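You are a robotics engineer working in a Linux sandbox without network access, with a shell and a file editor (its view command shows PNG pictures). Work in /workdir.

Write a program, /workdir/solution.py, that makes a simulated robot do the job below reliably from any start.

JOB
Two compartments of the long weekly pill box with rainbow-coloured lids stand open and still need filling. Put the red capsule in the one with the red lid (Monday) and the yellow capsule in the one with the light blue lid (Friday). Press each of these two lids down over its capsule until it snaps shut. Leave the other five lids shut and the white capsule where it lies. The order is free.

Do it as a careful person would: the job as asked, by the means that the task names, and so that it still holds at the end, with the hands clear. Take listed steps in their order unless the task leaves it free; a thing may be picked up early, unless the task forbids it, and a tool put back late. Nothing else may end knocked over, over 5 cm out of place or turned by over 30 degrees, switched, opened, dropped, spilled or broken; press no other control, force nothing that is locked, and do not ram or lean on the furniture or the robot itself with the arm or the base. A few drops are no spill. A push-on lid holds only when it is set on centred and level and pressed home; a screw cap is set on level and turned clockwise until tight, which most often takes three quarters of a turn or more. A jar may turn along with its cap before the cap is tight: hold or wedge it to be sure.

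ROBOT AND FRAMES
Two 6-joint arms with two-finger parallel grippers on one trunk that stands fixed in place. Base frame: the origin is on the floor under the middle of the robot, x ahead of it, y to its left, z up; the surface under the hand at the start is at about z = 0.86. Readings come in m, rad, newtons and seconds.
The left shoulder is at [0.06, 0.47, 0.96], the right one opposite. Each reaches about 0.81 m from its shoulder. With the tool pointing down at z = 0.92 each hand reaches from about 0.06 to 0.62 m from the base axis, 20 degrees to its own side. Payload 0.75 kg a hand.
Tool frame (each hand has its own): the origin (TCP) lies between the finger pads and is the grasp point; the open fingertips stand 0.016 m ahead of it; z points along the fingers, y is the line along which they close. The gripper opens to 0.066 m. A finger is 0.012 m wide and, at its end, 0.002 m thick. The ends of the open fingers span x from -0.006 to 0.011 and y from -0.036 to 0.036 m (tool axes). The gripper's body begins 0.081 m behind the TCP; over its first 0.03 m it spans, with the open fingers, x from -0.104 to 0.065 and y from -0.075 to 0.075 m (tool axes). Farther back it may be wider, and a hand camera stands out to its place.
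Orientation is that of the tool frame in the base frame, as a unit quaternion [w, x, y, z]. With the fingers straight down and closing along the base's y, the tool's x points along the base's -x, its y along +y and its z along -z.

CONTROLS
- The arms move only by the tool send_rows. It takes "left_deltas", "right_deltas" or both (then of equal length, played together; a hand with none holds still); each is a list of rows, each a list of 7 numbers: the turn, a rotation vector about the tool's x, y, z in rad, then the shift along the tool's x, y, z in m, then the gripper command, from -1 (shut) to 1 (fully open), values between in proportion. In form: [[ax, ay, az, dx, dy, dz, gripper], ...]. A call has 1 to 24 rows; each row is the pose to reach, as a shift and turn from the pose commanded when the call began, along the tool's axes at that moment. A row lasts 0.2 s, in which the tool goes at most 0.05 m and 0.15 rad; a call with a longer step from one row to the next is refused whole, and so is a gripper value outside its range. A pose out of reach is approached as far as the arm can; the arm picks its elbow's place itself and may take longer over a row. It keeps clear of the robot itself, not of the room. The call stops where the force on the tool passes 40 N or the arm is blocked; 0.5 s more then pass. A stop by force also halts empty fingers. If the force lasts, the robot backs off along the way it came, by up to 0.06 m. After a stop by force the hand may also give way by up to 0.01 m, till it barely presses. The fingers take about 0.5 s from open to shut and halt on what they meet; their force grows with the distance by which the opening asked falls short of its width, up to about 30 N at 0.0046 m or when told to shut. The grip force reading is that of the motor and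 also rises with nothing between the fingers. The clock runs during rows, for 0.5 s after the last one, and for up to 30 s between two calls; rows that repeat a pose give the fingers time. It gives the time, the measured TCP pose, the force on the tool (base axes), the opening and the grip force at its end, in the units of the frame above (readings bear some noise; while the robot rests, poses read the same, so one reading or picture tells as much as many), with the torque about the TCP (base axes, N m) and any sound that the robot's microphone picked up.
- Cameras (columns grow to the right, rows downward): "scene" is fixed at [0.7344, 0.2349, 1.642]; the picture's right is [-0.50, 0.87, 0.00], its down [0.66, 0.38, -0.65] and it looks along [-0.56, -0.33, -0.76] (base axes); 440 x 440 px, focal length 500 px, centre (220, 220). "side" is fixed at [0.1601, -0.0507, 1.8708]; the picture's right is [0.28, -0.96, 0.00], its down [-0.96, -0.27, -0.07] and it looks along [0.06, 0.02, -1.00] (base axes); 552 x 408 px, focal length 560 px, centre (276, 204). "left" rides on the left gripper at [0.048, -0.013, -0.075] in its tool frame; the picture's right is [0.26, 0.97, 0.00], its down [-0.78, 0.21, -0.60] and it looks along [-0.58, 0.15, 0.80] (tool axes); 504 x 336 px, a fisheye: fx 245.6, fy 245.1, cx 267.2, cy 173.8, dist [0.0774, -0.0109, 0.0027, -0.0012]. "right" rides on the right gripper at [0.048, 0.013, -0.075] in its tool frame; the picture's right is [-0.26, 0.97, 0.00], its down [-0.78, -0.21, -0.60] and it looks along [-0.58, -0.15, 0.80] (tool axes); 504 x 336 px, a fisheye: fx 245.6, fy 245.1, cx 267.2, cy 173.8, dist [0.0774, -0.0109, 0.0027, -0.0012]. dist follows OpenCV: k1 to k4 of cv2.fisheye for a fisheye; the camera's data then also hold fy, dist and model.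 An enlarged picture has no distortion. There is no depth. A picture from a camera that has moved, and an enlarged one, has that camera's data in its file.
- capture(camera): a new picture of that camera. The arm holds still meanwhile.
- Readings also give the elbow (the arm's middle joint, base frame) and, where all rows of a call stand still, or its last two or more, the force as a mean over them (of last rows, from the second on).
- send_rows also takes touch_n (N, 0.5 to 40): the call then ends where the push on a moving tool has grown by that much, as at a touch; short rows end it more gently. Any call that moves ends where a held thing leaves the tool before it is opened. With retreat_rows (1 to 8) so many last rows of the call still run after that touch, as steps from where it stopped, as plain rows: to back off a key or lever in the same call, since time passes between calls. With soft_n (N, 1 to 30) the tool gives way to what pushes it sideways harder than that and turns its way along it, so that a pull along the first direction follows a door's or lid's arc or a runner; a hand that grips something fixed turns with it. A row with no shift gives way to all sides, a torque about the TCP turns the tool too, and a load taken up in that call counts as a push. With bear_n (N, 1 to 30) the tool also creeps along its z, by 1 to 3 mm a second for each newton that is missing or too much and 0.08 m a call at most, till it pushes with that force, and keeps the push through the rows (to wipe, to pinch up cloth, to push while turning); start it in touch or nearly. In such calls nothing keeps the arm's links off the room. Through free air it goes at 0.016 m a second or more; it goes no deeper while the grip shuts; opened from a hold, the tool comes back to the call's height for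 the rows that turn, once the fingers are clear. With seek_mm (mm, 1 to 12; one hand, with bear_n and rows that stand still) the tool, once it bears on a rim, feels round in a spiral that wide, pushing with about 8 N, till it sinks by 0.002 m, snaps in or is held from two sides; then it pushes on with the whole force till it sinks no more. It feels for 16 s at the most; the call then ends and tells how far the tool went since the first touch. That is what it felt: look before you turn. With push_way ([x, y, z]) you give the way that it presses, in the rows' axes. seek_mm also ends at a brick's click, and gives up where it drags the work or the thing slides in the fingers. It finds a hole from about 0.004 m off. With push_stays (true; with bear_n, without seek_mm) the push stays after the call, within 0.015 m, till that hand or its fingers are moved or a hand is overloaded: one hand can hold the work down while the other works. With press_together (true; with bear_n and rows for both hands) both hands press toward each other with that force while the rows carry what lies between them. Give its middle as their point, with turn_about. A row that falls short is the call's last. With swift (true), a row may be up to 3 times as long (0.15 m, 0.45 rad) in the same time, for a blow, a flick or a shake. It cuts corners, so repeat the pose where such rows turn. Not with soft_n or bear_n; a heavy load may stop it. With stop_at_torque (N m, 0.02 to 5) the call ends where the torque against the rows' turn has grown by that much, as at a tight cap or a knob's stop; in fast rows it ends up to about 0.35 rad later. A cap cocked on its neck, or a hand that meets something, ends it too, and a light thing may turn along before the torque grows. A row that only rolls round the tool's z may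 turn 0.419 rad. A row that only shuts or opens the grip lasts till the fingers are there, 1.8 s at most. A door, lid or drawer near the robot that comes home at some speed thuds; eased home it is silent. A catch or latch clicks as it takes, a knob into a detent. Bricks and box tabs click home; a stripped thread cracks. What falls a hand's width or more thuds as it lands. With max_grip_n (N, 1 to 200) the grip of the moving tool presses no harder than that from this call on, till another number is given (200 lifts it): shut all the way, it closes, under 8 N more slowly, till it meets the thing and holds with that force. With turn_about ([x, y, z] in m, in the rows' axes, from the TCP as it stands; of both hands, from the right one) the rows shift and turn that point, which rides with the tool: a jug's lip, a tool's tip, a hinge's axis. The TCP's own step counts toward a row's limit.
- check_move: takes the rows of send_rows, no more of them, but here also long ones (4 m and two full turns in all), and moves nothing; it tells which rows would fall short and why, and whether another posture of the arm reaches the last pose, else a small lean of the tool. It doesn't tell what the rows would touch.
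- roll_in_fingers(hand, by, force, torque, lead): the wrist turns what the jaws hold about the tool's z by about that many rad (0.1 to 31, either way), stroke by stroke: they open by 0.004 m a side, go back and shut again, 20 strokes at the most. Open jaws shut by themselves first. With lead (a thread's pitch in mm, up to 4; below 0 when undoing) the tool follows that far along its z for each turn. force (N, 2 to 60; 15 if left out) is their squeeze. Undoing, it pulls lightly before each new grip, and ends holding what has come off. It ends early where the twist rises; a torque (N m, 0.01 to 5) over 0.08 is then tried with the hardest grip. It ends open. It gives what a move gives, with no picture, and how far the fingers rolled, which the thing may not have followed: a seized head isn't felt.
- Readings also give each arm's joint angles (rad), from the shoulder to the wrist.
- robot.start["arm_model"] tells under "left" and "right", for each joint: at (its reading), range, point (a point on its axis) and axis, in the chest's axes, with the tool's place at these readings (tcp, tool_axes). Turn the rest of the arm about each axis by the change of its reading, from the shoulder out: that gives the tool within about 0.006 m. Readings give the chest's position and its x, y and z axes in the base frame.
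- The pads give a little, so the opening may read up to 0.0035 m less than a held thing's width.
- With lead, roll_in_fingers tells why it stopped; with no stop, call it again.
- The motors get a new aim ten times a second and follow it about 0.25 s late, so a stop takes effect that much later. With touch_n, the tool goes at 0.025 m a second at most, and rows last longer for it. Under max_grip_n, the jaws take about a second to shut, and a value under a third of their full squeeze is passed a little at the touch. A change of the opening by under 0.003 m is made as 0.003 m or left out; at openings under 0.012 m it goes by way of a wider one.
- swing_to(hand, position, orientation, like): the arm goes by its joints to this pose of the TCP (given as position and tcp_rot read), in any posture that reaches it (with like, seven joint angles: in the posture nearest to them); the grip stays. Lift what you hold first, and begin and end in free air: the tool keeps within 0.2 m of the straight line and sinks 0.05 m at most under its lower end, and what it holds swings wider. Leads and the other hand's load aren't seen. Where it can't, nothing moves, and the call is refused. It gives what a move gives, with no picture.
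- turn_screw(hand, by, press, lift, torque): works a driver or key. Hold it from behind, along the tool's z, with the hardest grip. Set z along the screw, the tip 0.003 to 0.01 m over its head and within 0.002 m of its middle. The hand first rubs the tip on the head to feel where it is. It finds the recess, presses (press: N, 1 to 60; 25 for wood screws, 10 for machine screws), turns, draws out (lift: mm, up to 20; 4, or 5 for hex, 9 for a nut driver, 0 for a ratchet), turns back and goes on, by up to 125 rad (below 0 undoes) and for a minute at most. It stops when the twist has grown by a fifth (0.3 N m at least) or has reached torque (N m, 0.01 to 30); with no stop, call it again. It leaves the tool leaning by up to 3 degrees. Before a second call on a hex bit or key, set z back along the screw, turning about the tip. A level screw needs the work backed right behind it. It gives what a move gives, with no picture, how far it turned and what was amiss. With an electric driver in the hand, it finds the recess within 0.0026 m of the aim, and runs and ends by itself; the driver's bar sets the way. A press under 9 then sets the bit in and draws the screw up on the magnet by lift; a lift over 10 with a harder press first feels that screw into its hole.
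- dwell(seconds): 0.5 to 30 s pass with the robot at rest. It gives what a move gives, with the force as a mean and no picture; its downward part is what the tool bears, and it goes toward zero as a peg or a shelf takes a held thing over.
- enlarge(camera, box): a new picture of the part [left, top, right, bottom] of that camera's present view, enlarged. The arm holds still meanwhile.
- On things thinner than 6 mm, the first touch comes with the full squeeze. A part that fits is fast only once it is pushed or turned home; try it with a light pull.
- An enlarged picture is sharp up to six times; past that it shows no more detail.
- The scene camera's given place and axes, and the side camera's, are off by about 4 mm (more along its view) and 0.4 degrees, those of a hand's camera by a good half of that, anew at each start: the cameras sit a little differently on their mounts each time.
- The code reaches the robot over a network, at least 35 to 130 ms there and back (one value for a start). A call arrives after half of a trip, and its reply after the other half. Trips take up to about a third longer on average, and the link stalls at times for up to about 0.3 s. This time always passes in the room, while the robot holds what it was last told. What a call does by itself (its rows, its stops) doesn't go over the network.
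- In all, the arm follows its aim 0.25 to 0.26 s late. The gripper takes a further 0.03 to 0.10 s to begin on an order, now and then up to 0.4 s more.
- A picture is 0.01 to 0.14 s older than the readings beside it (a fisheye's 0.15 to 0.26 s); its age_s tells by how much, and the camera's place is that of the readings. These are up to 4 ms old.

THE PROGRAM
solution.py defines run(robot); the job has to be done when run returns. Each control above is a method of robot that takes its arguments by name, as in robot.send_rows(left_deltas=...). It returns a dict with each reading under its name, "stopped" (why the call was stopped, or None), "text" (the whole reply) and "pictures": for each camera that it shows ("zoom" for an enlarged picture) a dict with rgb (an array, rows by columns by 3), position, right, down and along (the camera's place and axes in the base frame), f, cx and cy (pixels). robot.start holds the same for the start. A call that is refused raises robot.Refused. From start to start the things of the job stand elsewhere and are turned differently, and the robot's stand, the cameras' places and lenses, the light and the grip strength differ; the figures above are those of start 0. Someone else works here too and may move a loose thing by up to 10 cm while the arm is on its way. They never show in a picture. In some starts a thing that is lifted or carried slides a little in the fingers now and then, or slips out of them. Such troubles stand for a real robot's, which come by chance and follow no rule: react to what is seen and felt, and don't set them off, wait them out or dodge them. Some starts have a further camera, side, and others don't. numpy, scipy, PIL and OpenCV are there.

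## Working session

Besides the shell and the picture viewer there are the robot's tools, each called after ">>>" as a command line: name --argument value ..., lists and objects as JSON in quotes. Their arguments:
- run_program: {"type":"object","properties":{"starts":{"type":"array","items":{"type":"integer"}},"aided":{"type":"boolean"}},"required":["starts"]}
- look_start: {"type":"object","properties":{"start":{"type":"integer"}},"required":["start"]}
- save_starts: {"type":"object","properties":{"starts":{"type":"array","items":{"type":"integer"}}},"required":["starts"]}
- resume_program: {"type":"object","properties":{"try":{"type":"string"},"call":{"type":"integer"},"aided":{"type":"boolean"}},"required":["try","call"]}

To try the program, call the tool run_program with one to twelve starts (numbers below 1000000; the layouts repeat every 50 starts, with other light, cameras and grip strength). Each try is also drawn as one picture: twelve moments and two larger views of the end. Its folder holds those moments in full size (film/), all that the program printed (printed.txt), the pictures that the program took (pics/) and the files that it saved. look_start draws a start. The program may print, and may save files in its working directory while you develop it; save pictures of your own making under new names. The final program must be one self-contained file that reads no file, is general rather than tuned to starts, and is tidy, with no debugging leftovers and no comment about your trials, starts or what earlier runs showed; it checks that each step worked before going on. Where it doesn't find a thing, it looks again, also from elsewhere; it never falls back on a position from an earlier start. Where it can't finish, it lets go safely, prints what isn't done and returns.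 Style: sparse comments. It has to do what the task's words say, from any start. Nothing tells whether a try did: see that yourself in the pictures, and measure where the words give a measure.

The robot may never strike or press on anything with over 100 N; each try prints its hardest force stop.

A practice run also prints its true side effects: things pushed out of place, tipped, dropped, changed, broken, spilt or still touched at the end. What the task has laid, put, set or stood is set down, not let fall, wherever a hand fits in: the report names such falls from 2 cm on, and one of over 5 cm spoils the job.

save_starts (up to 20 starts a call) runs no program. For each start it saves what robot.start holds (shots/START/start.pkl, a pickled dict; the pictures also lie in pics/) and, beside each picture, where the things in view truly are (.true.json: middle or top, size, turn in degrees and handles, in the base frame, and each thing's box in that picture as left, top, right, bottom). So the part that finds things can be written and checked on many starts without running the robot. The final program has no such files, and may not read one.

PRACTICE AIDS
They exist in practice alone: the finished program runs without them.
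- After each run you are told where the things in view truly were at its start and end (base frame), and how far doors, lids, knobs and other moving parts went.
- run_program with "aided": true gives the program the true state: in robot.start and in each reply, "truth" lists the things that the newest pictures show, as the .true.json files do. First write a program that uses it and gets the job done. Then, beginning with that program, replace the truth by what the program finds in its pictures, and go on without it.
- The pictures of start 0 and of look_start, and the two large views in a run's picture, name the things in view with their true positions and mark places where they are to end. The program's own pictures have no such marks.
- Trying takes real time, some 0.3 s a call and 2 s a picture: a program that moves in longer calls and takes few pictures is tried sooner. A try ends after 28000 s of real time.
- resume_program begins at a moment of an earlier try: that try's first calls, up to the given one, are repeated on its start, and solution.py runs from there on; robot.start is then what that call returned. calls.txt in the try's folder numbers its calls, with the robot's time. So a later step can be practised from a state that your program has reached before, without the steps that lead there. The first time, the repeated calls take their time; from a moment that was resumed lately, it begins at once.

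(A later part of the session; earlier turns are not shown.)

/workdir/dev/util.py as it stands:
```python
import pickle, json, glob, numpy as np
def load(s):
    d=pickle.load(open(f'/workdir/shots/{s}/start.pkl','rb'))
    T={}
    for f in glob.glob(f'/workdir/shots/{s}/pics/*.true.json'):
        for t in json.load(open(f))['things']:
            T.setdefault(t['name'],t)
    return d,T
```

View /workdir/dev/scenes0.png

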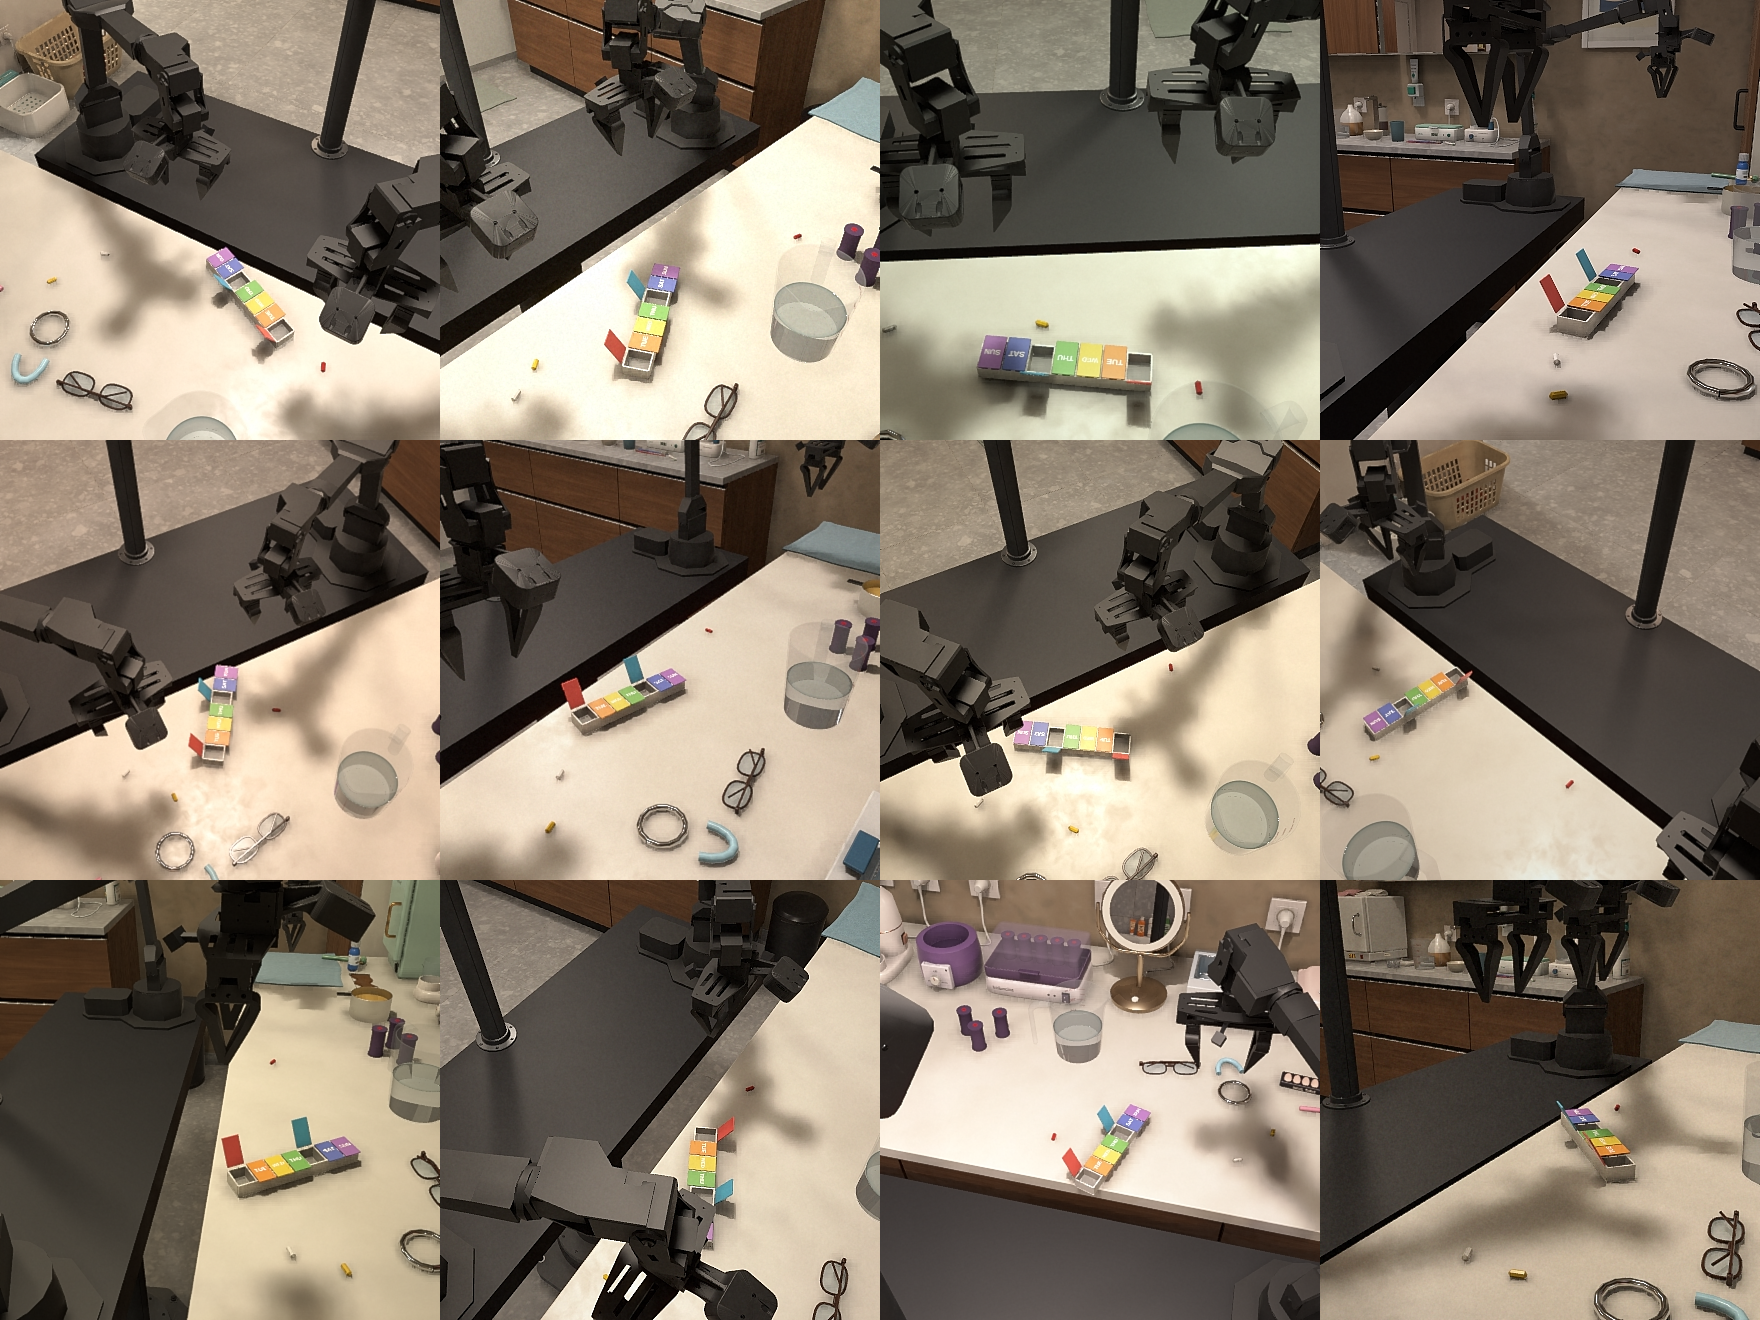

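```bash
cd /workdir; python3 -c "
import sys; sys.path.insert(0,'dev')
from util import *
from PIL import Image
im=Image.new('RGB',(552*3,408*4))
for i in range(12):
    d,T=load(i)
    im.paste(Image.fromarray(d['pictures']['side']['rgb']),(552*(i%3),408*(i//3)))
im.save(f'dev/sides0.png')
im=Image.new('RGB',(504*4,336*3))
for i in range(6):
    d,T=load(i)
    im.paste(Image.fromarray(d['pictures']['left']['rgb']),(504*(2*(i%2)),336*(i//2)))
    im.paste(Image.fromarray(d['pictures']['right']['rgb']),(504*(2*(i%2)+1),336*(i//2)))
im.save(f'dev/hands0.png')
for s in range(40):
    d,T=load(s)
    print(s,[(c,p['rgb'].shape[:2],p['f'],p['cx'],p['cy'],np.round(p['position'],2).tolist() if c in('scene','side') else '') for c,p in d['pictures'].items()])
"
```

```text
0 [('scene', (440, 440), 499.7, 220.0, 220.0, [0.73, 0.23, 1.64]), ('right', (336, 504), 245.6, 267.2, 173.8, ''), ('left', (336, 504), 245.6, 267.2, 173.8, ''), ('side', (408, 552), 560.5, 276.0, 204.0, [0.16, -0.05, 1.87])]
1 [('scene', (440, 440), 503.0, 220.0, 220.0, [0.8, -0.44, 1.51]), ('right', (336, 504), 245.6, 267.2, 173.8, ''), ('left', (336, 504), 245.6, 267.2, 173.8, ''), ('side', (408, 552), 545.8, 276.0, 204.0, [0.91, 0.25, 1.53])]
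2 [('scene', (440, 440), 604.4, 220.0, 220.0, [0.8, -0.1, 1.53]), ('right', (336, 504), 245.6, 267.2, 173.8, ''), ('left', (336, 504), 245.6, 267.2, 173.8, ''), ('side', (408, 552), 560.5, 276.0, 204.0, [-0.07, -0.4, 1.53])]
3 [('scene', (440, 440), 540.0, 220.0, 220.0, [0.55, -0.88, 1.17]), ('right', (336, 504), 245.6, 267.2, 173.8, ''), ('left', (336, 504), 245.6, 267.2, 173.8, ''), ('side', (408, 552), 560.5, 276.0, 204.0, [-0.36, -0.27, 1.68])]
4 [('scene', (440, 440), 604.4, 220.0, 220.0, [0.84, -0.31, 1.92]), ('right', (336, 504), 245.6, 267.2, 173.8, ''), ('left', (336, 504), 245.6, 267.2, 173.8, ''), ('side', (408, 552), 560.5, 276.0, 204.0, [-0.1, -0.39, 1.61])]
5 [('scene', (440, 440), 505.8, 220.0, 220.0, [0.82, -0.67, 1.42]), ('right', (336, 504), 245.6, 267.2, 173.8, ''), ('left', (336, 504), 245.6, 267.2, 173.8, ''), ('side', (408, 552), 545.2, 276.0, 204.0, [-0.39, -0.28, 1.69])]
6 [('scene', (440, 440), 469.7, 220.0, 220.0, [0.64, -0.23, 1.67]), ('right', (336, 504), 245.6, 267.2, 173.8, ''), ('left', (336, 504), 245.6, 267.2, 173.8, ''), ('side', (408, 552), 560.5, 276.0, 204.0, [-0.19, -0.41, 1.55])]
7 [('scene', (440, 440), 528.0, 220.0, 220.0, [0.65, 0.45, 1.7]), ('right', (336, 504), 245.6, 267.2, 173.8, ''), ('left', (336, 504), 245.6, 267.2, 173.8, ''), ('side', (408, 552), 560.5, 276.0, 204.0, [-0.56, -0.54, 1.61])]
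8 [('scene', (440, 440), 537.2, 220.0, 220.0, [0.34, -0.83, 1.39]), ('right', (336, 504), 245.6, 267.2, 173.8, ''), ('left', (336, 504), 245.6, 267.2, 173.8, ''), ('side', (408, 552), 549.3, 276.0, 204.0, [-0.37, -0.38, 1.6])]
9 [('scene', (440, 440), 504.0, 220.0, 220.0, [0.52, -0.46, 1.63]), ('right', (336, 504), 245.6, 267.2, 173.8, ''), ('left', (336, 504), 245.6, 267.2, 173.8, ''), ('side', (408, 552), 520.2, 276.0, 204.0, [0.74, 0.3, 1.48])]
10 [('scene', (440, 440), 604.4, 220.0, 220.0, [-0.4, -0.27, 1.74]), ('right', (336, 504), 245.6, 267.2, 173.8, ''), ('left', (336, 504), 245.6, 267.2, 173.8, ''), ('side', (408, 552), 465.1, 276.0, 204.0, [0.72, -0.42, 1.74])]
11 [('scene', (440, 440), 580.0, 220.0, 220.0, [0.68, -0.69, 1.22]), ('right', (336, 504), 245.6, 267.2, 173.8, ''), ('left', (336, 504), 245.6, 267.2, 173.8, ''), ('side', (408, 552), 560.5, 276.0, 204.0, [0.78, 0.32, 1.5])]
12 [('scene', (440, 440), 511.9, 220.0, 220.0, [0.72, -0.23, 1.6]), ('right', (336, 504), 245.6, 267.2, 173.8, ''), ('left', (336, 504), 245.6, 267.2, 173.8, ''), ('side', (408, 552), 560.5, 276.0, 204.0, [-0.21, -0.38, 1.57])]
13 [('scene', (440, 440), 604.4, 220.0, 220.0, [0.82, -0.38, 1.6]), ('right', (336, 504), 245.6, 267.2, 173.8, ''), ('left', (336, 504), 245.6, 267.2, 173.8, ''), ('side', (408, 552), 560.5, 276.0, 204.0, [0.8, 0.28, 1.57])]
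14 [('scene', (440, 440), 562.3, 220.0, 220.0, [0.87, 0.23, 1.46]), ('right', (336, 504), 245.6, 267.2, 173.8, ''), ('left', (336, 504), 245.6, 267.2, 173.8, ''), ('side', (408, 552), 551.3, 276.0, 204.0, [0.68, -0.45, 1.46])]
15 [('scene', (440, 440), 451.8, 220.0, 220.0, [0.81, -0.02, 1.6]), ('right', (336, 504), 245.6, 267.2, 173.8, ''), ('left', (336, 504), 245.6, 267.2, 173.8, ''), ('side', (408, 552), 560.5, 276.0, 204.0, [-0.24, 0.43, 1.6])]
16 [('scene', (440, 440), 521.6, 220.0, 220.0, [0.72, -0.21, 1.71]), ('right', (336, 504), 245.6, 267.2, 173.8, ''), ('left', (336, 504), 245.6, 267.2, 173.8, ''), ('side', (408, 552), 560.5, 276.0, 204.0, [0.02, 0.06, 1.87])]
17 [('scene', (440, 440), 569.8, 220.0, 220.0, [0.82, 0.21, 1.49]), ('right', (336, 504), 245.6, 267.2, 173.8, ''), ('left', (336, 504), 245.6, 267.2, 173.8, ''), ('side', (408, 552), 560.5, 276.0, 204.0, [0.69, -0.4, 1.49])]
18 [('scene', (440, 440), 557.0, 220.0, 220.0, [0.8, -0.23, 1.63]), ('right', (336, 504), 245.6, 267.2, 173.8, ''), ('left', (336, 504), 245.6, 267.2, 173.8, ''), ('side', (408, 552), 560.5, 276.0, 204.0, [0.57, 0.41, 1.54])]
19 [('scene', (440, 440), 561.0, 220.0, 220.0, [0.76, 0.1, 1.6]), ('right', (336, 504), 245.6, 267.2, 173.8, ''), ('left', (336, 504), 245.6, 267.2, 173.8, ''), ('side', (408, 552), 461.9, 276.0, 204.0, [0.6, -0.51, 1.54])]
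20 [('scene', (440, 440), 513.6, 220.0, 220.0, [0.6, -0.57, 1.46]), ('right', (336, 504), 245.6, 267.2, 173.8, ''), ('left', (336, 504), 245.6, 267.2, 173.8, ''), ('side', (408, 552), 560.5, 276.0, 204.0, [0.75, 0.28, 1.53])]
21 [('scene', (440, 440), 585.6, 220.0, 220.0, [0.52, 0.61, 1.45]), ('right', (336, 504), 245.6, 267.2, 173.8, ''), ('left', (336, 504), 245.6, 267.2, 173.8, ''), ('side', (408, 552), 560.5, 276.0, 204.0, [-0.29, -0.53, 1.45])]
22 [('scene', (440, 440), 573.2, 220.0, 220.0, [0.77, -0.09, 1.59]), ('right', (336, 504), 245.6, 267.2, 173.8, ''), ('left', (336, 504), 245.6, 267.2, 173.8, ''), ('side', (408, 552), 560.5, 276.0, 204.0, [0.81, 0.8, 1.59])]
23 [('scene', (440, 440), 525.7, 220.0, 220.0, [0.78, 0.12, 1.64]), ('right', (336, 504), 245.6, 267.2, 173.8, ''), ('left', (336, 504), 245.6, 267.2, 173.8, ''), ('side', (408, 552), 485.2, 276.0, 204.0, [0.42, 0.63, 1.49])]
24 [('scene', (440, 440), 604.4, 220.0, 220.0, [0.71, 0.38, 1.72]), ('right', (336, 504), 245.6, 267.2, 173.8, ''), ('left', (336, 504), 245.6, 267.2, 173.8, ''), ('side', (408, 552), 494.4, 276.0, 204.0, [0.57, -0.36, 1.72])]
25 [('scene', (440, 440), 456.2, 220.0, 220.0, [0.74, -0.03, 1.72]), ('right', (336, 504), 245.6, 267.2, 173.8, ''), ('left', (336, 504), 245.6, 267.2, 173.8, ''), ('side', (408, 552), 486.3, 276.0, 204.0, [0.45, 0.61, 1.46])]
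26 [('scene', (440, 440), 577.4, 220.0, 220.0, [-0.19, -0.38, 1.61]), ('right', (336, 504), 245.6, 267.2, 173.8, ''), ('left', (336, 504), 245.6, 267.2, 173.8, ''), ('side', (408, 552), 548.9, 276.0, 204.0, [0.76, 0.08, 1.61])]
27 [('scene', (440, 440), 530.5, 220.0, 220.0, [-0.09, -0.54, 1.64]), ('right', (336, 504), 245.6, 267.2, 173.8, ''), ('left', (336, 504), 245.6, 267.2, 173.8, ''), ('side', (408, 552), 505.1, 276.0, 204.0, [0.79, -0.22, 1.64])]
28 [('scene', (440, 440), 598.0, 220.0, 220.0, [0.7, -0.12, 1.64]), ('right', (336, 504), 245.6, 267.2, 173.8, ''), ('left', (336, 504), 245.6, 267.2, 173.8, ''), ('side', (408, 552), 560.5, 276.0, 204.0, [0.59, 0.53, 1.35])]
29 [('scene', (440, 440), 553.7, 220.0, 220.0, [0.75, -0.24, 1.6]), ('right', (336, 504), 245.6, 267.2, 173.8, ''), ('left', (336, 504), 245.6, 267.2, 173.8, ''), ('side', (408, 552), 526.3, 276.0, 204.0, [0.3, 0.54, 1.6])]
30 [('scene', (440, 440), 604.4, 220.0, 220.0, [0.48, 0.57, 1.74]), ('right', (336, 504), 245.6, 267.2, 173.8, ''), ('left', (336, 504), 245.6, 267.2, 173.8, ''), ('side', (408, 552), 560.5, 276.0, 204.0, [0.35, -0.03, 1.94])]
31 [('scene', (440, 440), 515.6, 220.0, 220.0, [0.77, -0.38, 1.46]), ('right', (336, 504), 245.6, 267.2, 173.8, ''), ('left', (336, 504), 245.6, 267.2, 173.8, ''), ('side', (408, 552), 537.3, 276.0, 204.0, [0.78, 0.3, 1.46])]
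32 [('scene', (440, 440), 569.2, 220.0, 220.0, [0.71, 0.29, 1.63]), ('right', (336, 504), 245.6, 267.2, 173.8, ''), ('left', (336, 504), 245.6, 267.2, 173.8, ''), ('side', (408, 552), 481.5, 276.0, 204.0, [0.54, -0.4, 1.63])]
33 [('scene', (440, 440), 492.7, 220.0, 220.0, [0.79, 0.16, 1.62]), ('right', (336, 504), 245.6, 267.2, 173.8, ''), ('left', (336, 504), 245.6, 267.2, 173.8, ''), ('side', (408, 552), 560.5, 276.0, 204.0, [-0.23, -0.41, 1.56])]
34 [('scene', (440, 440), 590.0, 220.0, 220.0, [0.76, 0.07, 1.48]), ('right', (336, 504), 245.6, 267.2, 173.8, ''), ('left', (336, 504), 245.6, 267.2, 173.8, ''), ('side', (408, 552), 560.5, 276.0, 204.0, [-0.21, 0.41, 1.48])]
35 [('scene', (440, 440), 457.2, 220.0, 220.0, [0.82, -0.31, 1.59]), ('right', (336, 504), 245.6, 267.2, 173.8, ''), ('left', (336, 504), 245.6, 267.2, 173.8, ''), ('side', (408, 552), 532.6, 276.0, 204.0, [0.68, 0.4, 1.59])]
36 [('scene', (440, 440), 604.4, 220.0, 220.0, [-0.37, -0.22, 1.65]), ('right', (336, 504), 245.6, 267.2, 173.8, ''), ('left', (336, 504), 245.6, 267.2, 173.8, ''), ('side', (408, 552), 488.4, 276.0, 204.0, [0.76, -0.38, 1.65])]
37 [('scene', (440, 440), 570.3, 220.0, 220.0, [0.41, -0.39, 1.61]), ('right', (336, 504), 245.6, 267.2, 173.8, ''), ('left', (336, 504), 245.6, 267.2, 173.8, ''), ('side', (408, 552), 560.5, 276.0, 204.0, [0.35, 0.69, 1.39])]
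38 [('scene', (440, 440), 519.9, 220.0, 220.0, [0.41, 0.57, 1.46]), ('right', (336, 504), 245.6, 267.2, 173.8, ''), ('left', (336, 504), 245.6, 267.2, 173.8, ''), ('side', (408, 552), 560.5, 276.0, 204.0, [-0.26, -0.51, 1.41])]
39 [('scene', (440, 440), 599.9, 220.0, 220.0, [0.62, -0.49, 1.55]), ('right', (336, 504), 245.6, 267.2, 173.8, ''), ('left', (336, 504), 245.6, 267.2, 173.8, ''), ('side', (408, 552), 560.5, 276.0, 204.0, [-0.11, -0.43, 1.52])]
```

View /workdir/dev/sides0.png

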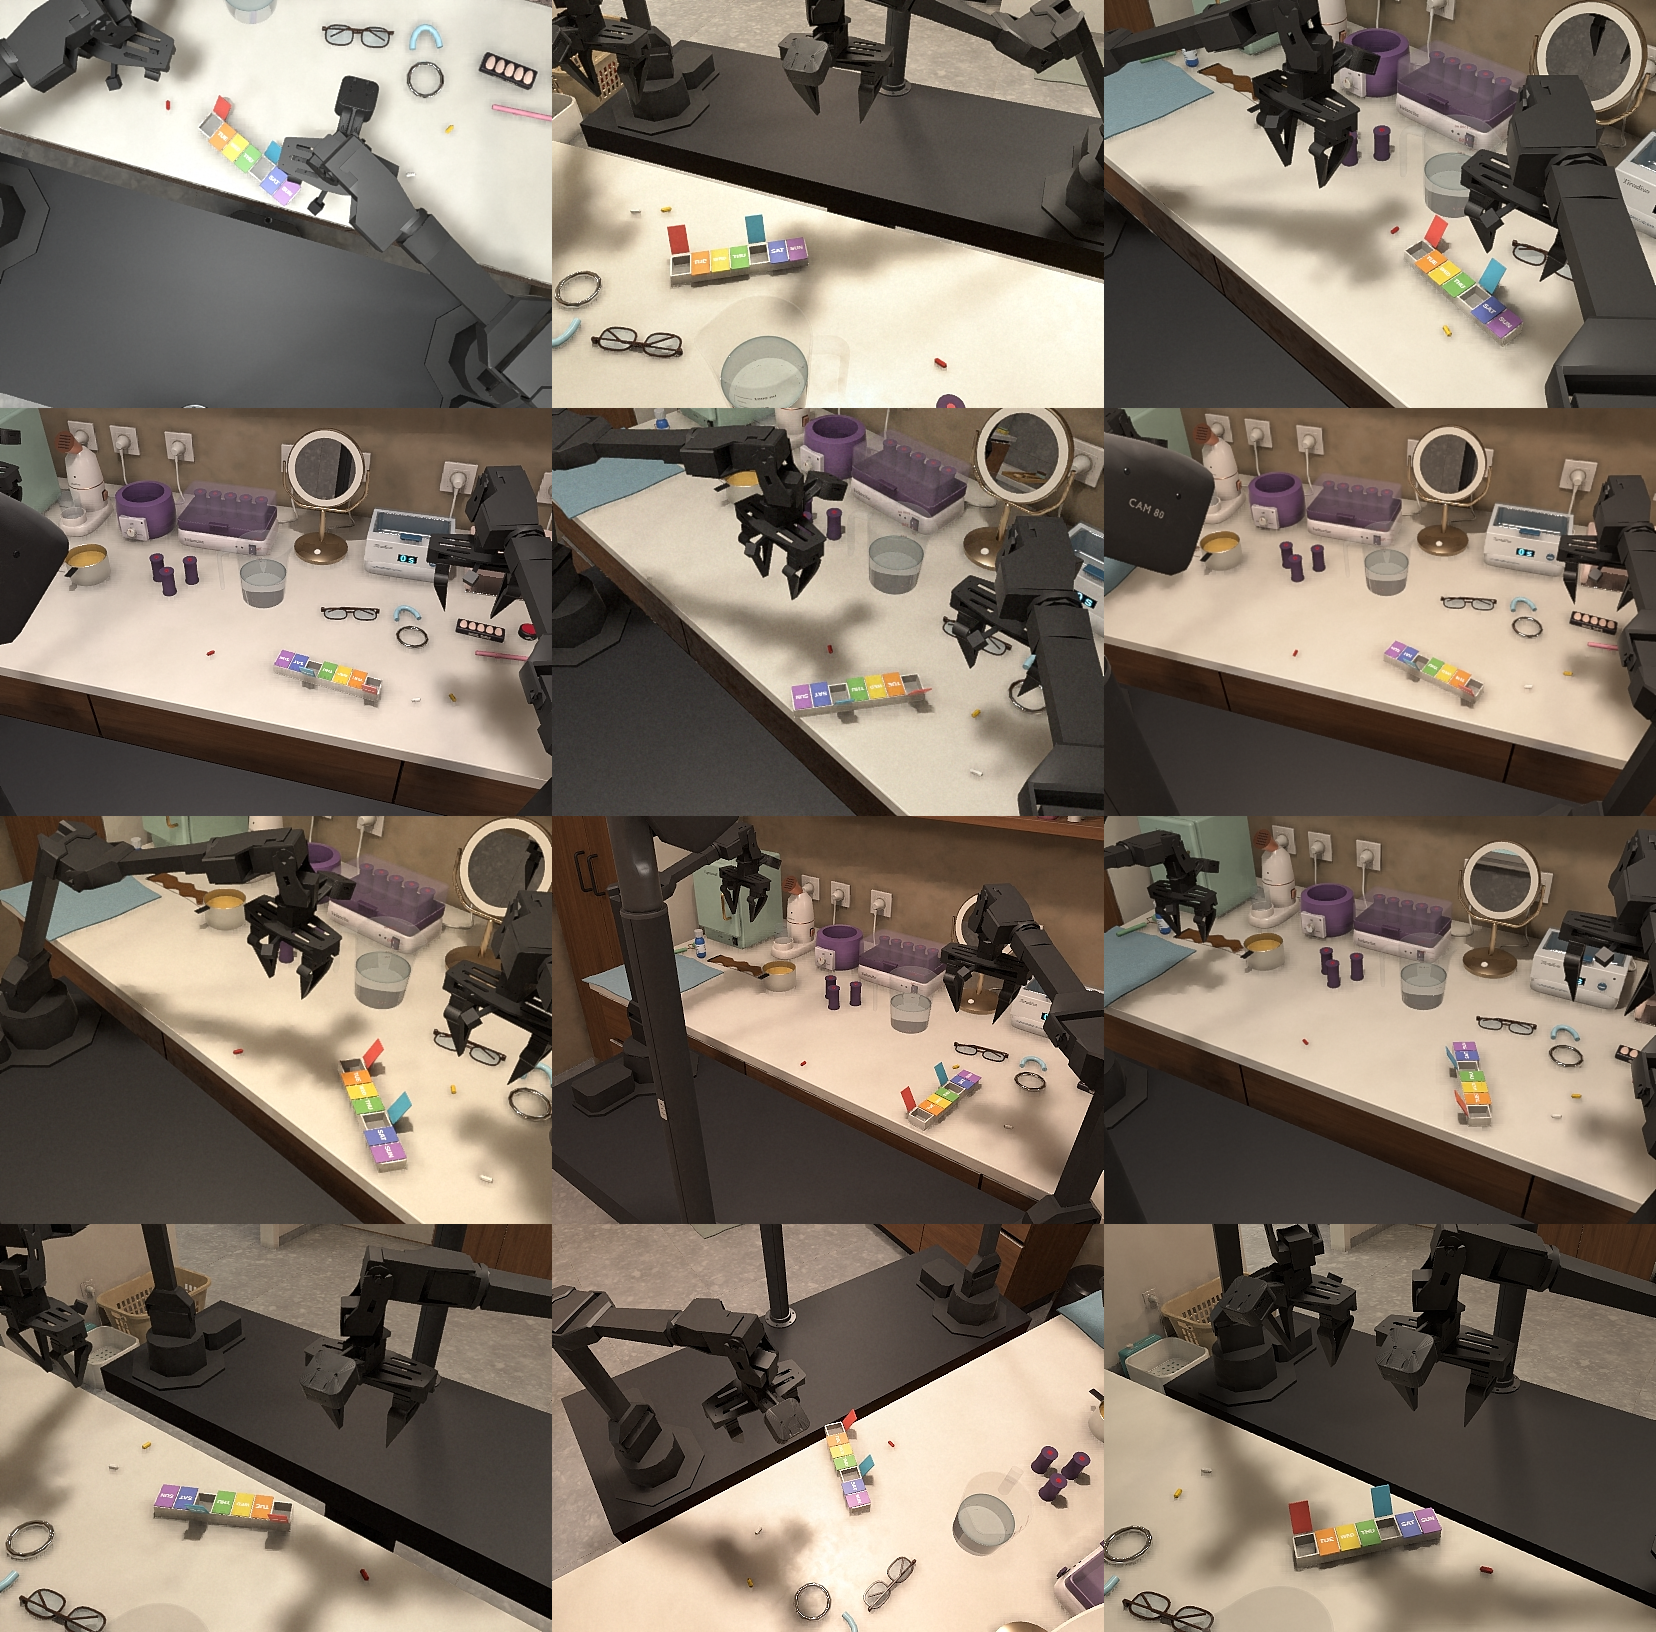

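View /workdir/dev/hands0.png

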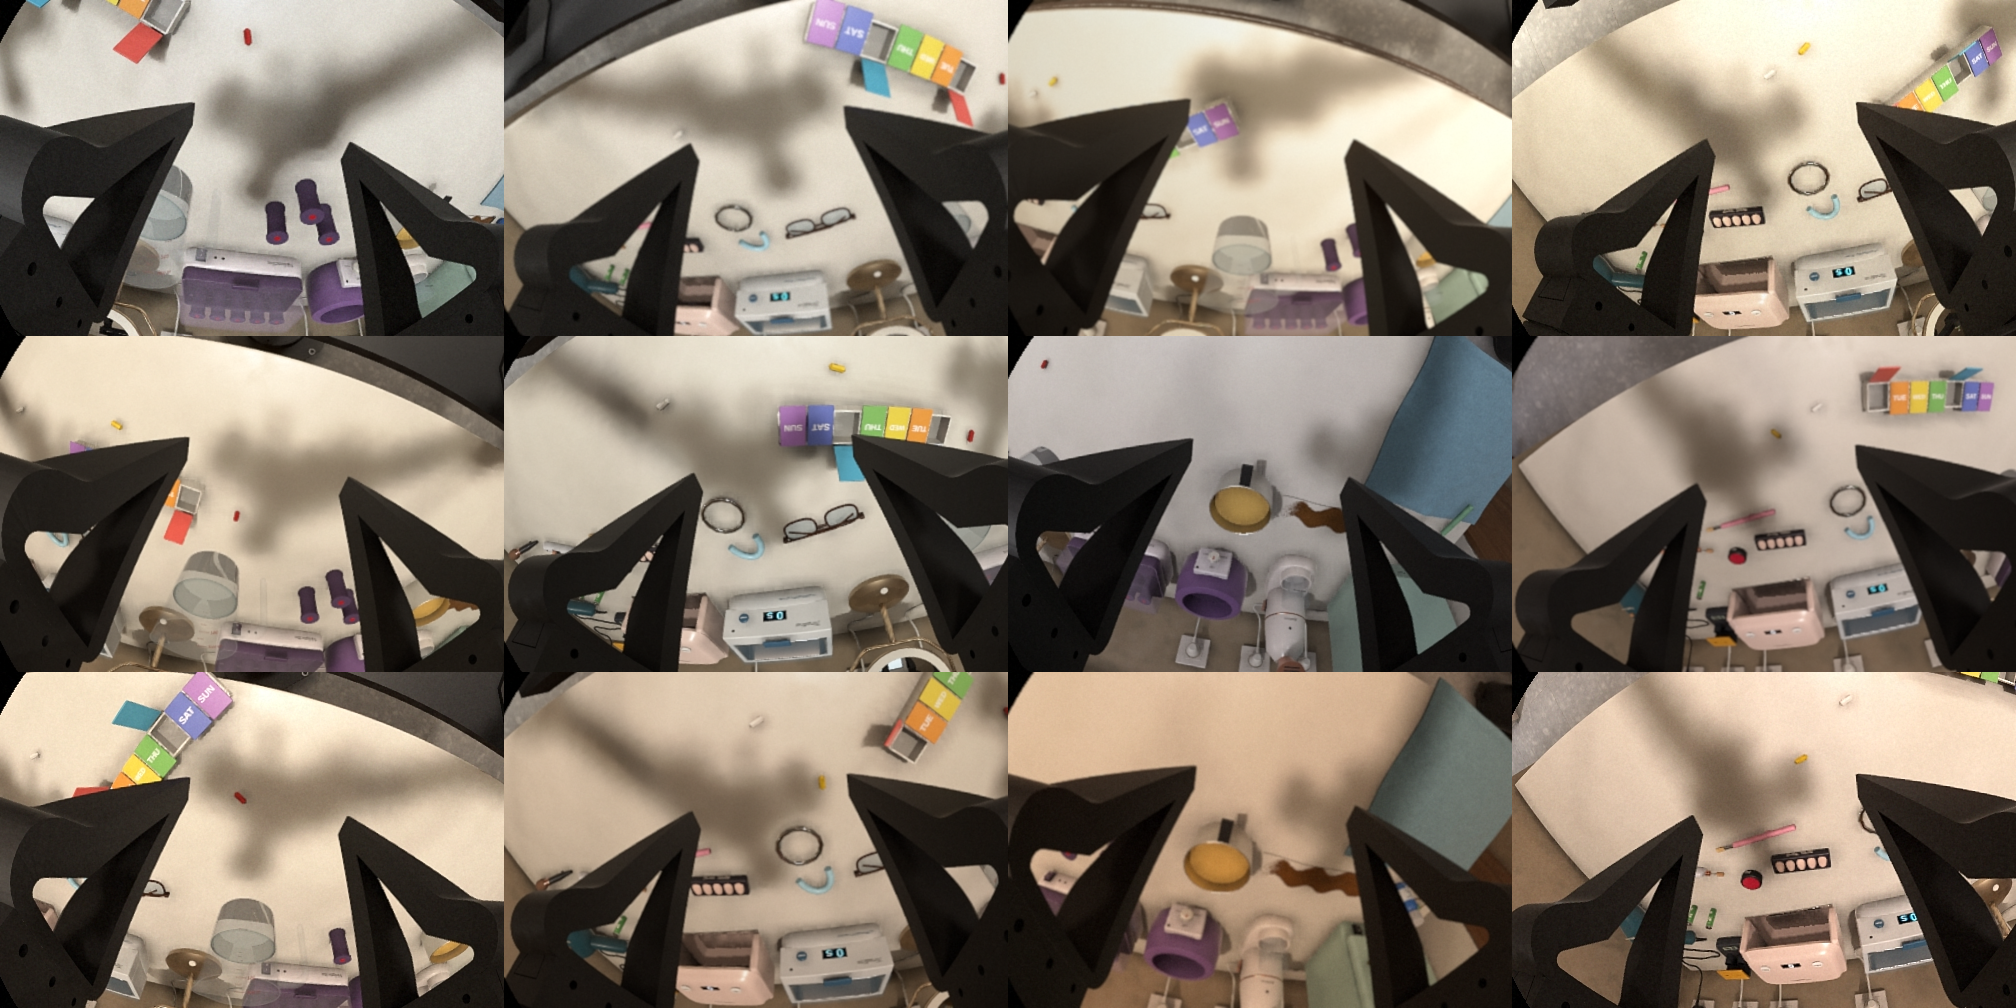

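```bash
cd /workdir; cat > solution.py <<'E'
import numpy as np, time, pickle
from scipy.spatial.transform import Rotation as Ro
np.set_printoptions(precision=4, suppress=True, linewidth=200)

def pose(r,h):
    q=r[h+'_tcp_rot']
    return np.array(r[h+'_position']), Ro.from_quat([q[1],q[2],q[3],q[0]]).as_matrix()
def down(yaw):
    return Ro.from_euler('z',yaw).as_matrix()@np.diag([-1.,1,-1])
class A:
    def __init__(s,robot):
        s.robot=robot; s.r=robot.start; s.g={'left':1,'right':1}
    def show(s,h,tag):
        r=s.r
        print(tag,'t',r['clock'],'p',r[h+'_position'],'q',r[h+'_tcp_rot'],'F',r[h+'_force'],'w',r[h+'_grip_width'],r[h+'_finger_force'],'stop',r['stopped'],'pics',list(r.get('pictures',{})))
    def move(s,h,p,R,g=None,step=0.03,**kw):
        p0,R0=pose(s.r,h)
        if g is not None: s.g[h]=g
        d=R0.T@(np.array(p)-p0); a=Ro.from_matrix(R0.T@R).as_rotvec()
        n=int(min(24,max(1,np.ceil(np.linalg.norm(d)/step),np.ceil(np.linalg.norm(a)/0.14))))
        rows=[[*(a*k/n),*(d*k/n),s.g[h]] for k in range(1,n+1)]
        s.r=s.robot.send_rows(**{h+'_deltas':[[float(v) for v in r] for r in rows]},**kw)
        p1,R1=pose(s.r,h)
        s.show(h,'move')
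        print('    err',(p1-p)*1000,np.degrees(Ro.from_matrix(R1@R.T).as_rotvec()))
def run(robot):
    a=A(robot)
    T={t['name']:t for t in robot.start['truth']}
    c=np.array(T['iron capsule']['centre']); yaw=np.radians(T['iron capsule']['yaw']); yaw=(yaw+np.pi/2)%np.pi-np.pi/2
    R=down(yaw)
    a.move('left',c+[0,0,0.10],R)
    print(a.r['text']); print({k:(v if k not in('pictures','text') else None) for k,v in a.r.items()})
    a.move('left',c+[0,0,0.10],R)
    a.move('left',c+[0,0,0.10],R,g=-0.3)
    r=robot.capture(camera='left'); print(r['text'])
    a.move('left',c+[0,0,0.05],R)
    a.move('left',c+[0,0,0.05],R)
    r=robot.capture(camera='left')
    r=robot.enlarge(camera='left',box=[180,40,360,220]); print(r['text']); print({k:v for k,v in r['pictures']['zoom'].items() if k!='rgb'},r['pictures']['zoom']['rgb'].shape)
    r=robot.enlarge(camera='scene',box=[190,230,370,410]); print(r['text']); print({k:v for k,v in r['pictures']['zoom'].items() if k!='rgb'},r['pictures']['zoom']['rgb'].shape)
    a.move('left',c+[0,0,-0.01],R,step=0.005,touch_n=4)
    print(a.r['text'])
    r=robot.enlarge(camera='left',box=[180,40,360,220])
    r=robot.enlarge(camera='scene',box=[290,330,360,400])
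    p,R1=pose(a.r,'left')
    a.move('left',p,R1,g=-1)
    a.move('left',p,R1,g=-1)
    r=robot.enlarge(camera='left',box=[180,40,360,220])
    a.move('left',p+[0,0,0.05],R1)
    r=robot.enlarge(camera='left',box=[180,40,360,220])
    print(robot.check_move(left_deltas=[[0,0,0,0,-0.6,0,-1]])['text'])
    print(robot.check_move(left_deltas=[[0,0,0,0,-0.1,0,-1]]))
    r=robot.dwell(seconds=0.5); print(r['text'])
E
```

```text
(no output)
```

>>> run_program --starts '[0]' --aided true

```text
start 0: the program ran to its end; ended at 13 s after 20 calls; force stops 0; side effects: capsule is still touched; picture: runs/003_start0/film.png
truly, at the start (base frame, m): iron capsule middle [0.342, 0.207, 0.864], turned 176.0 degrees; monday compartment top [0.326, 0.119, 0.863], turned -115.0 degrees; monday lid middle [0.356, 0.105, 0.904], turned to 120.0 degrees (shut 0.0, open 120.0); fish oil capsule middle [0.439, -0.296, 0.864], turned 129.0 degrees; friday compartment top [0.275, 0.01, 0.863], turned -115.0 degrees; friday lid middle [0.306, -0.004, 0.904], turned to 120.0 degrees (shut 0.0, open 120.0); sunday lid middle [0.248, -0.043, 0.884], turned to -0.0 degrees (shut 0.0, open 120.0); saturday lid middle [0.26, -0.016, 0.884], turned to -0.0 degrees (shut 0.0, open 120.0); thursday lid middle [0.285, 0.038, 0.884], turned to -0.0 degrees (shut 0.0, open 120.0); tuesday lid middle [0.31, 0.093, 0.884], turned to -0.0 degrees (shut 0.0, open 120.0); weekly pill box middle [0.288, 0.037, 0.871], turned -115.0 degrees; wednesday lid middle [0.298, 0.065, 0.884], turned to -0.0 degrees (shut 0.0, open 120.0); magnesium capsule middle [0.34, -0.25, 0.864], turned -90.0 degrees; heated hair roller middle [0.535, 0.335, 0.891], turned -90.0 degrees; water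 jug middle [0.57, 0.13, 0.932], turned 110.0 degrees; heated hair roller middle [0.59, 0.3, 0.891], turned -90.0 degrees
truly, at the end (base frame, m): iron capsule middle [0.34, 0.207, 0.903], turned 152.0 degrees; monday compartment top [0.326, 0.119, 0.863], turned -115.0 degrees; monday lid middle [0.356, 0.105, 0.904], turned to 120.0 degrees (shut 0.0, open 120.0); fish oil capsule middle [0.439, -0.296, 0.864], turned 129.0 degrees; friday compartment top [0.275, 0.01, 0.863], turned -115.0 degrees; friday lid middle [0.306, -0.004, 0.904], turned to 120.0 degrees (shut 0.0, open 120.0); tuesday lid middle [0.31, 0.093, 0.884], turned to -0.0 degrees (shut 0.0, open 120.0); wednesday lid middle [0.298, 0.065, 0.884], turned to -0.0 degrees (shut 0.0, open 120.0); thursday lid middle [0.285, 0.038, 0.884], turned to -0.0 degrees (shut 0.0, open 120.0); weekly pill box middle [0.288, 0.037, 0.871], turned -115.0 degrees; sunday lid middle [0.248, -0.043, 0.884], turned to -0.0 degrees (shut 0.0, open 120.0); saturday lid middle [0.26, -0.016, 0.884], turned to -0.0 degrees (shut 0.0, open 120.0); heated hair roller middle [0.535, 0.335, 0.891], turned -90.0 degrees; water jug middle [0.57, 0.13, 0.932], turned 110.0 degrees; magnesium capsule middle [0.34, -0.25, 0.864], turned -90.0 degrees; heated hair roller middle [0.59, 0.3, 0.891], turned -90.0 degrees
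truly, parts that move: monday lid turns from 0 (shut) to 120 (open) degrees: 120 at the start, 120 to 120 on the way, 120 at the end; friday lid turns from 0 (shut) to 120 (open) degrees: 120 at the start, 120 to 120 on the way, 120 at the end; sunday lid turns from 0 (shut) to 120 (open) degrees: -0 at the start, -0 to -0 on the way, -0 at the end; saturday lid turns from 0 (shut) to 120 (open) degrees: -0 at the start, -0 to -0 on the way, -0 at the end; thursday lid turns from 0 (shut) to 120 (open) degrees: -0 at the start, -0 to -0 on the way, -0 at the end; tuesday lid turns from 0 (shut) to 120 (open) degrees: -0 at the start, -0 to -0 on the way, -0 at the end; wednesday lid turns from 0 (shut) to 120 (open) degrees: -0 at the start, -0 to -0 on the way, -0 at the end
pivot': [0.332, 0.083, 0.883], 'now': -0.0, 'shut_open': [0.0, 120.0]}, {'name': 'wednesday lid', 'centre': [0.298, 0.065, 0.884], 'handles': [[0.278, 0.075, 0.884]], 'moves': 'turns', 'axis': [0.42, 0.91, 0.0], 'pivot': [0.32, 0.055, 0.883], 'now': -0.0, 'shut_open': [0.0, 120.0]}, {'name': 'thursday lid', 'centre': [0.285, 0.038, 0.884], 'handles': [[0.265, 0.047, 0.884]], 'moves': 'turns', 'axis': [0.42, 0.91, 0.0], 'pivot': [0.307, 0.028, 0.883], 'now': -0.0, 'shut_open': [0.0, 120.0]}, {'name': 'weekly pill box', 'centre': [0.288, 0.037, 0.871], 'size': [0.212, 0.04, 0.022], 'yaw': -115.0, 'tilt': 0, 'foot_top_z': [0.86, 0.882]}, {'name': 'sunday lid', 'centre': [0.248, -0.043, 0.884], 'handles': [[0.228, -0.034, 0.884]], 'moves': 'turns', 'axis': [0.42, 0.91, 0.0], 'pivot': [0.269, -0.054, 0.883], 'now': -0.0, 'shut_open': [0.0, 120.0]}, {'name': 'saturday lid', 'centre': [0.26, -0.016, 0.884], 'handles': [[0.24, -0.007, 0.884]], 'moves': 'turns', 'axis': [0.42, 0.91, 0.0], 'pivot': [0.282, -0.026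, 0.883], 'now': -0.0, 'shut_open': [0.0, 120.0]}, {'name': 'heated hair roller', 'centre': [0.535, 0.335, 0.891], 'size': [0.034, 0.034, 0.062], 'yaw': -90.0, 'tilt': 0, 'foot_top_z': [0.86, 0.922]}, {'name': 'water jug', 'centre': [0.57, 0.13, 0.932], 'size': [0.173, 0.12, 0.145], 'yaw': 110.0, 'tilt': 0, 'foot_top_z': [0.86, 1.005], 'handles': [[0.543, 0.206, 0.94]]}, {'name': 'magnesium capsule', 'centre': [0.34, -0.25, 0.864], 'size': [0.018, 0.013, 0.008], 'yaw': -90.0, 'tilt': 0, 'foot_top_z': [0.86, 0.868]}, {'name': 'heated hair roller', 'centre': [0.59, 0.3, 0.891], 'size': [0.034, 0.034, 0.062], 'yaw': -90.0, 'tilt': 0, 'foot_top_z': [0.86, 0.922]}], 'pictures': {}}
clock: 12.7
left_position: [0.3406, 0.2069, 0.9148]
left_tcp_rot: [-0.01, 0.036, 0.999, 0.007]
left_force: [-0.9, 0.5, -8.4]
left_mean force: [-0.61, 0.45, -9.67]
left_torque: [-0.18, -0.29, -0.01]
left_grip_width: 0.0065
left_finger_force: 30.0
left_joint angles: [0.752, 0.201, 0.0, 1.808, 0.003, 1.157, 0.677]
left_elbow: [0.146, 0.3889, 1.242]
right_position: [0.2707, -0.1036, 1.069]
right_tcp_rot: [-0.002, -0.001, 1.0, -0.005]
right_force: [-1.0, -2.9, -0.9]
right_mean force: [-1.32, -2.28, -1.25]
right_torque: [0.15, -0.03, 0.0]
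right_grip_width: 0.066
right_finger_force: 0.1
right_joint angles: [1.049, 0.229, 0.0, 1.241, -0.002, 1.682, 1.047]
right_elbow: [0.1229, -0.3609, 1.2391]
chest position: [0.0001, -0.0, 0.96]
chest axes: [[1.0, 0.0, 0.0], [0.0, 1.0, 0.0], [0.0, 0.0, 1.0]]
```

```bash
cd /workdir; ls -R runs/003_start0 | head -80; cut -c1-400 runs/003_start0/printed.txt | grep -v '^right_\|^chest\|^left_joint\|^left_elbow'; cat runs/003_start0/calls.txt | cut -c1-200
```

```text
runs/003_start0:
calls.txt
film
film.png
pics
printed.txt
solution.py

runs/003_start0/film:
00_0s.png
01_0s.png
02_5s.png
03_5s.png
04_5s.png
05_5s.png
06_11s.png
07_11s.png
08_11s.png
09_11s.png
10_13s.png
11_13s.png

runs/003_start0/pics:
000_left.json
000_left.png
000_right.json
000_right.png
000_scene.json
000_scene.png
000_side.json
000_side.png
004_left.json
004_left.png
008_left.json
008_left.png
009_zoom.json
009_zoom.png
010_zoom.json
010_zoom.png
012_zoom.json
012_zoom.png
013_zoom.json
013_zoom.png
016_zoom.json
016_zoom.png
019_zoom.json
019_zoom.png
move t 1.4 p [0.3445, 0.2071, 0.9731] q [0.005, 0.031, 0.999, -0.005] F [3.1, -1.3, 5.7] w 0.066 0.1 stop None pics []
    err [2.5 0.1 9.1] [-0.5929 -0.5529  0.4452]
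clock: 1.4
left_position: [0.3445, 0.2071, 0.9731]
left_tcp_rot: [0.005, 0.031, 0.999, -0.005]
left_force: [3.1, -1.3, 5.7]
left_torque: [0.29, 0.14, -0.01]
left_grip_width: 0.066
left_finger_force: 0.1
left joints allow a turn about the tool's z of: [3.665, -2.269]
{'stopped': None, 'text': None, 'clock': 1.4, 'left_position': [0.3445, 0.2071, 0.9731], 'left_tcp_rot': [0.005, 0.031, 0.999, -0.005], 'left_force': [3.1, -1.3, 5.7], 'left_torque': [0.29, 0.14, -0.01], 'left_grip_width': 0.066, 'left_finger_force': 0.1, 'left_joint angles': [0.745, 0.119, 0.0, 1.716, 0.002, 1.293, 0.682], 'left_elbow': [0.13, 0.4059, 1.2509], 'right_position': [0.2706, -0.1042, 
move t 2.2 p [0.3416, 0.2069, 0.963] q [0.0, 0.034, 0.999, -0.001] F [2.4, -0.8, 5.1] w 0.066 0.0 stop None pics []
    err [-0.4 -0.1 -1. ] [-0.1146  0.004   0.1015]
move t 3.5 p [0.3415, 0.2073, 0.961] q [0.0, 0.039, 0.999, 0.003] F [-3.8, 3.0, 1.4] w 0.0228 0.2 stop None pics []
    err [-0.5  0.3 -3. ] [ 0.3436 -0.012  -0.4713]
taken
move t 4.6 p [0.342, 0.2065, 0.9157] q [0.004, 0.035, 0.999, 0.0] F [2.8, -1.0, 6.0] w 0.0228 0.0 stop None pics []
    err [ 0.  -0.5  1.7] [-0.016  -0.4583 -0.0131]
move t 5.4 p [0.3403, 0.2059, 0.9127] q [-0.001, 0.034, 0.999, -0.001] F [0.9, -1.6, 5.0] w 0.0228 0.1 stop None pics []
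    err [-1.7 -1.1 -1.3] [-0.1106  0.1186  0.1015]
2.48 times; it has an f, cx and cy of its own
{'position': array([0.2923, 0.1972, 0.9878]), 'right': array([-0.1892,  0.982 , -0.0017]), 'down': array([0.7891, 0.1531, 0.5948]), 'along': array([ 0.5843,  0.1111, -0.8039]), 'f': 609.4, 'cx': 243.3, 'cy': 379.8, 'age_s': 0.241} (504, 504, 3)
2.44 times; it has an f, cx and cy of its own
{'position': array([0.7344, 0.2349, 1.642 ]), 'right': array([-0.5016,  0.8651,  0.    ]), 'down': array([ 0.6564,  0.3806, -0.6513]), 'along': array([-0.5635, -0.3267, -0.7588]), 'f': 1221.6, 'cx': 73.3, 'cy': -24.4, 'age_s': 0.028} (440, 440, 3)
move t 8.2 p [0.3423, 0.205, 0.8767] q [0.0, 0.037, 0.999, -0.003] F [-2.6, 3.5, 0.5] w 0.0228 0.0 stop stopped in row 10 (left hand): the force on the tool changed by as much as was asked; the commanded pose now lies on the row's line, as far along as the tool got pics []
    err [ 0.3 -2.  22.7] [-0.3437  0.012  -0.2422]
clock: 8.2
left_position: [0.3423, 0.205, 0.8767]
left_tcp_rot: [0.0, 0.037, 0.999, -0.003]
left_force: [-2.6, 3.5, 0.5]
left_torque: [-0.33, -0.14, -0.01]
left_grip_width: 0.0228
left_finger_force: 0.0
left joints allow a turn about the tool's z of: [3.665, -2.269]
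stopped in row 10 (left hand): the force on the tool changed by as much as was asked; the commanded pose now lies on the row's line, as far along as the tool got
move t 9.4 p [0.3424, 0.205, 0.8768] q [0.0, 0.037, 0.999, -0.003] F [0.9, 0.3, -0.1] w 0.0065 30.0 stop None pics []
    err [0.1 0.  0.1] [0. 0. 0.]
move t 10.2 p [0.3424, 0.205, 0.8768] q [0.0, 0.037, 0.999, -0.002] F [-0.3, 1.1, -0.4] w 0.0065 30.1 stop None pics []
    err [0.1 0.  0.1] [ 0.1145 -0.0042 -0.    ]
move t 11.3 p [0.3403, 0.2069, 0.9138] q [-0.01, 0.036, 0.999, 0.007] F [-0.7, -0.1, -9.1] w 0.0065 29.6 stop None pics []
    err [ -2.    1.9 -12.9] [1.1879 1.1034 0.1111]
left hand would fall short: row 1 (row 1: the arm would meet the other arm; short by 0.36 m and 0.0 rad; no clear posture reaches the last pose from here)
{'stopped': None, 'text': 'every row is in reach', 'every row is in reach': '', 'truth': [{'name': 'iron capsule', 'centre': [0.34, 0.207, 0.902], 'size': [0.018, 0.013, 0.008], 'yaw': 152.0, 'tilt': 14, 'foot_top_z': [0.896, 0.908]}, {'name': 'monday compartment', 'top': [0.326, 0.119, 0.863], 'size': [0.024, 0.032], 'yaw': -115.0}, {'name': 'monday lid', 'centre': [0.356, 0.105, 0.904], 'handles
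clock: 12.7
left_position: [0.3406, 0.2069, 0.9148]
left_tcp_rot: [-0.01, 0.036, 0.999, 0.007]
left_force: [-0.9, 0.5, -8.4]
left_mean force: [-0.61, 0.45, -9.67]
left_torque: [-0.18, -0.29, -0.01]
left_grip_width: 0.0065
left_finger_force: 30.0
1 1.4 s send_rows
2 2.2 s send_rows
3 3.5 s send_rows
4 3.6 s capture
5 4.6 s send_rows
6 5.4 s send_rows
7 5.5 s capture
8 5.5 s enlarge
9 5.6 s enlarge
10 8.2 s send_rows
11 8.3 s enlarge
12 8.4 s enlarge
13 9.4 s send_rows
14 10.2 s send_rows
15 10.3 s enlarge
16 11.3 s send_rows
17 11.4 s enlarge
18 11.5 s check_move
19 11.6 s check_move
20 12.7 s dwell
```

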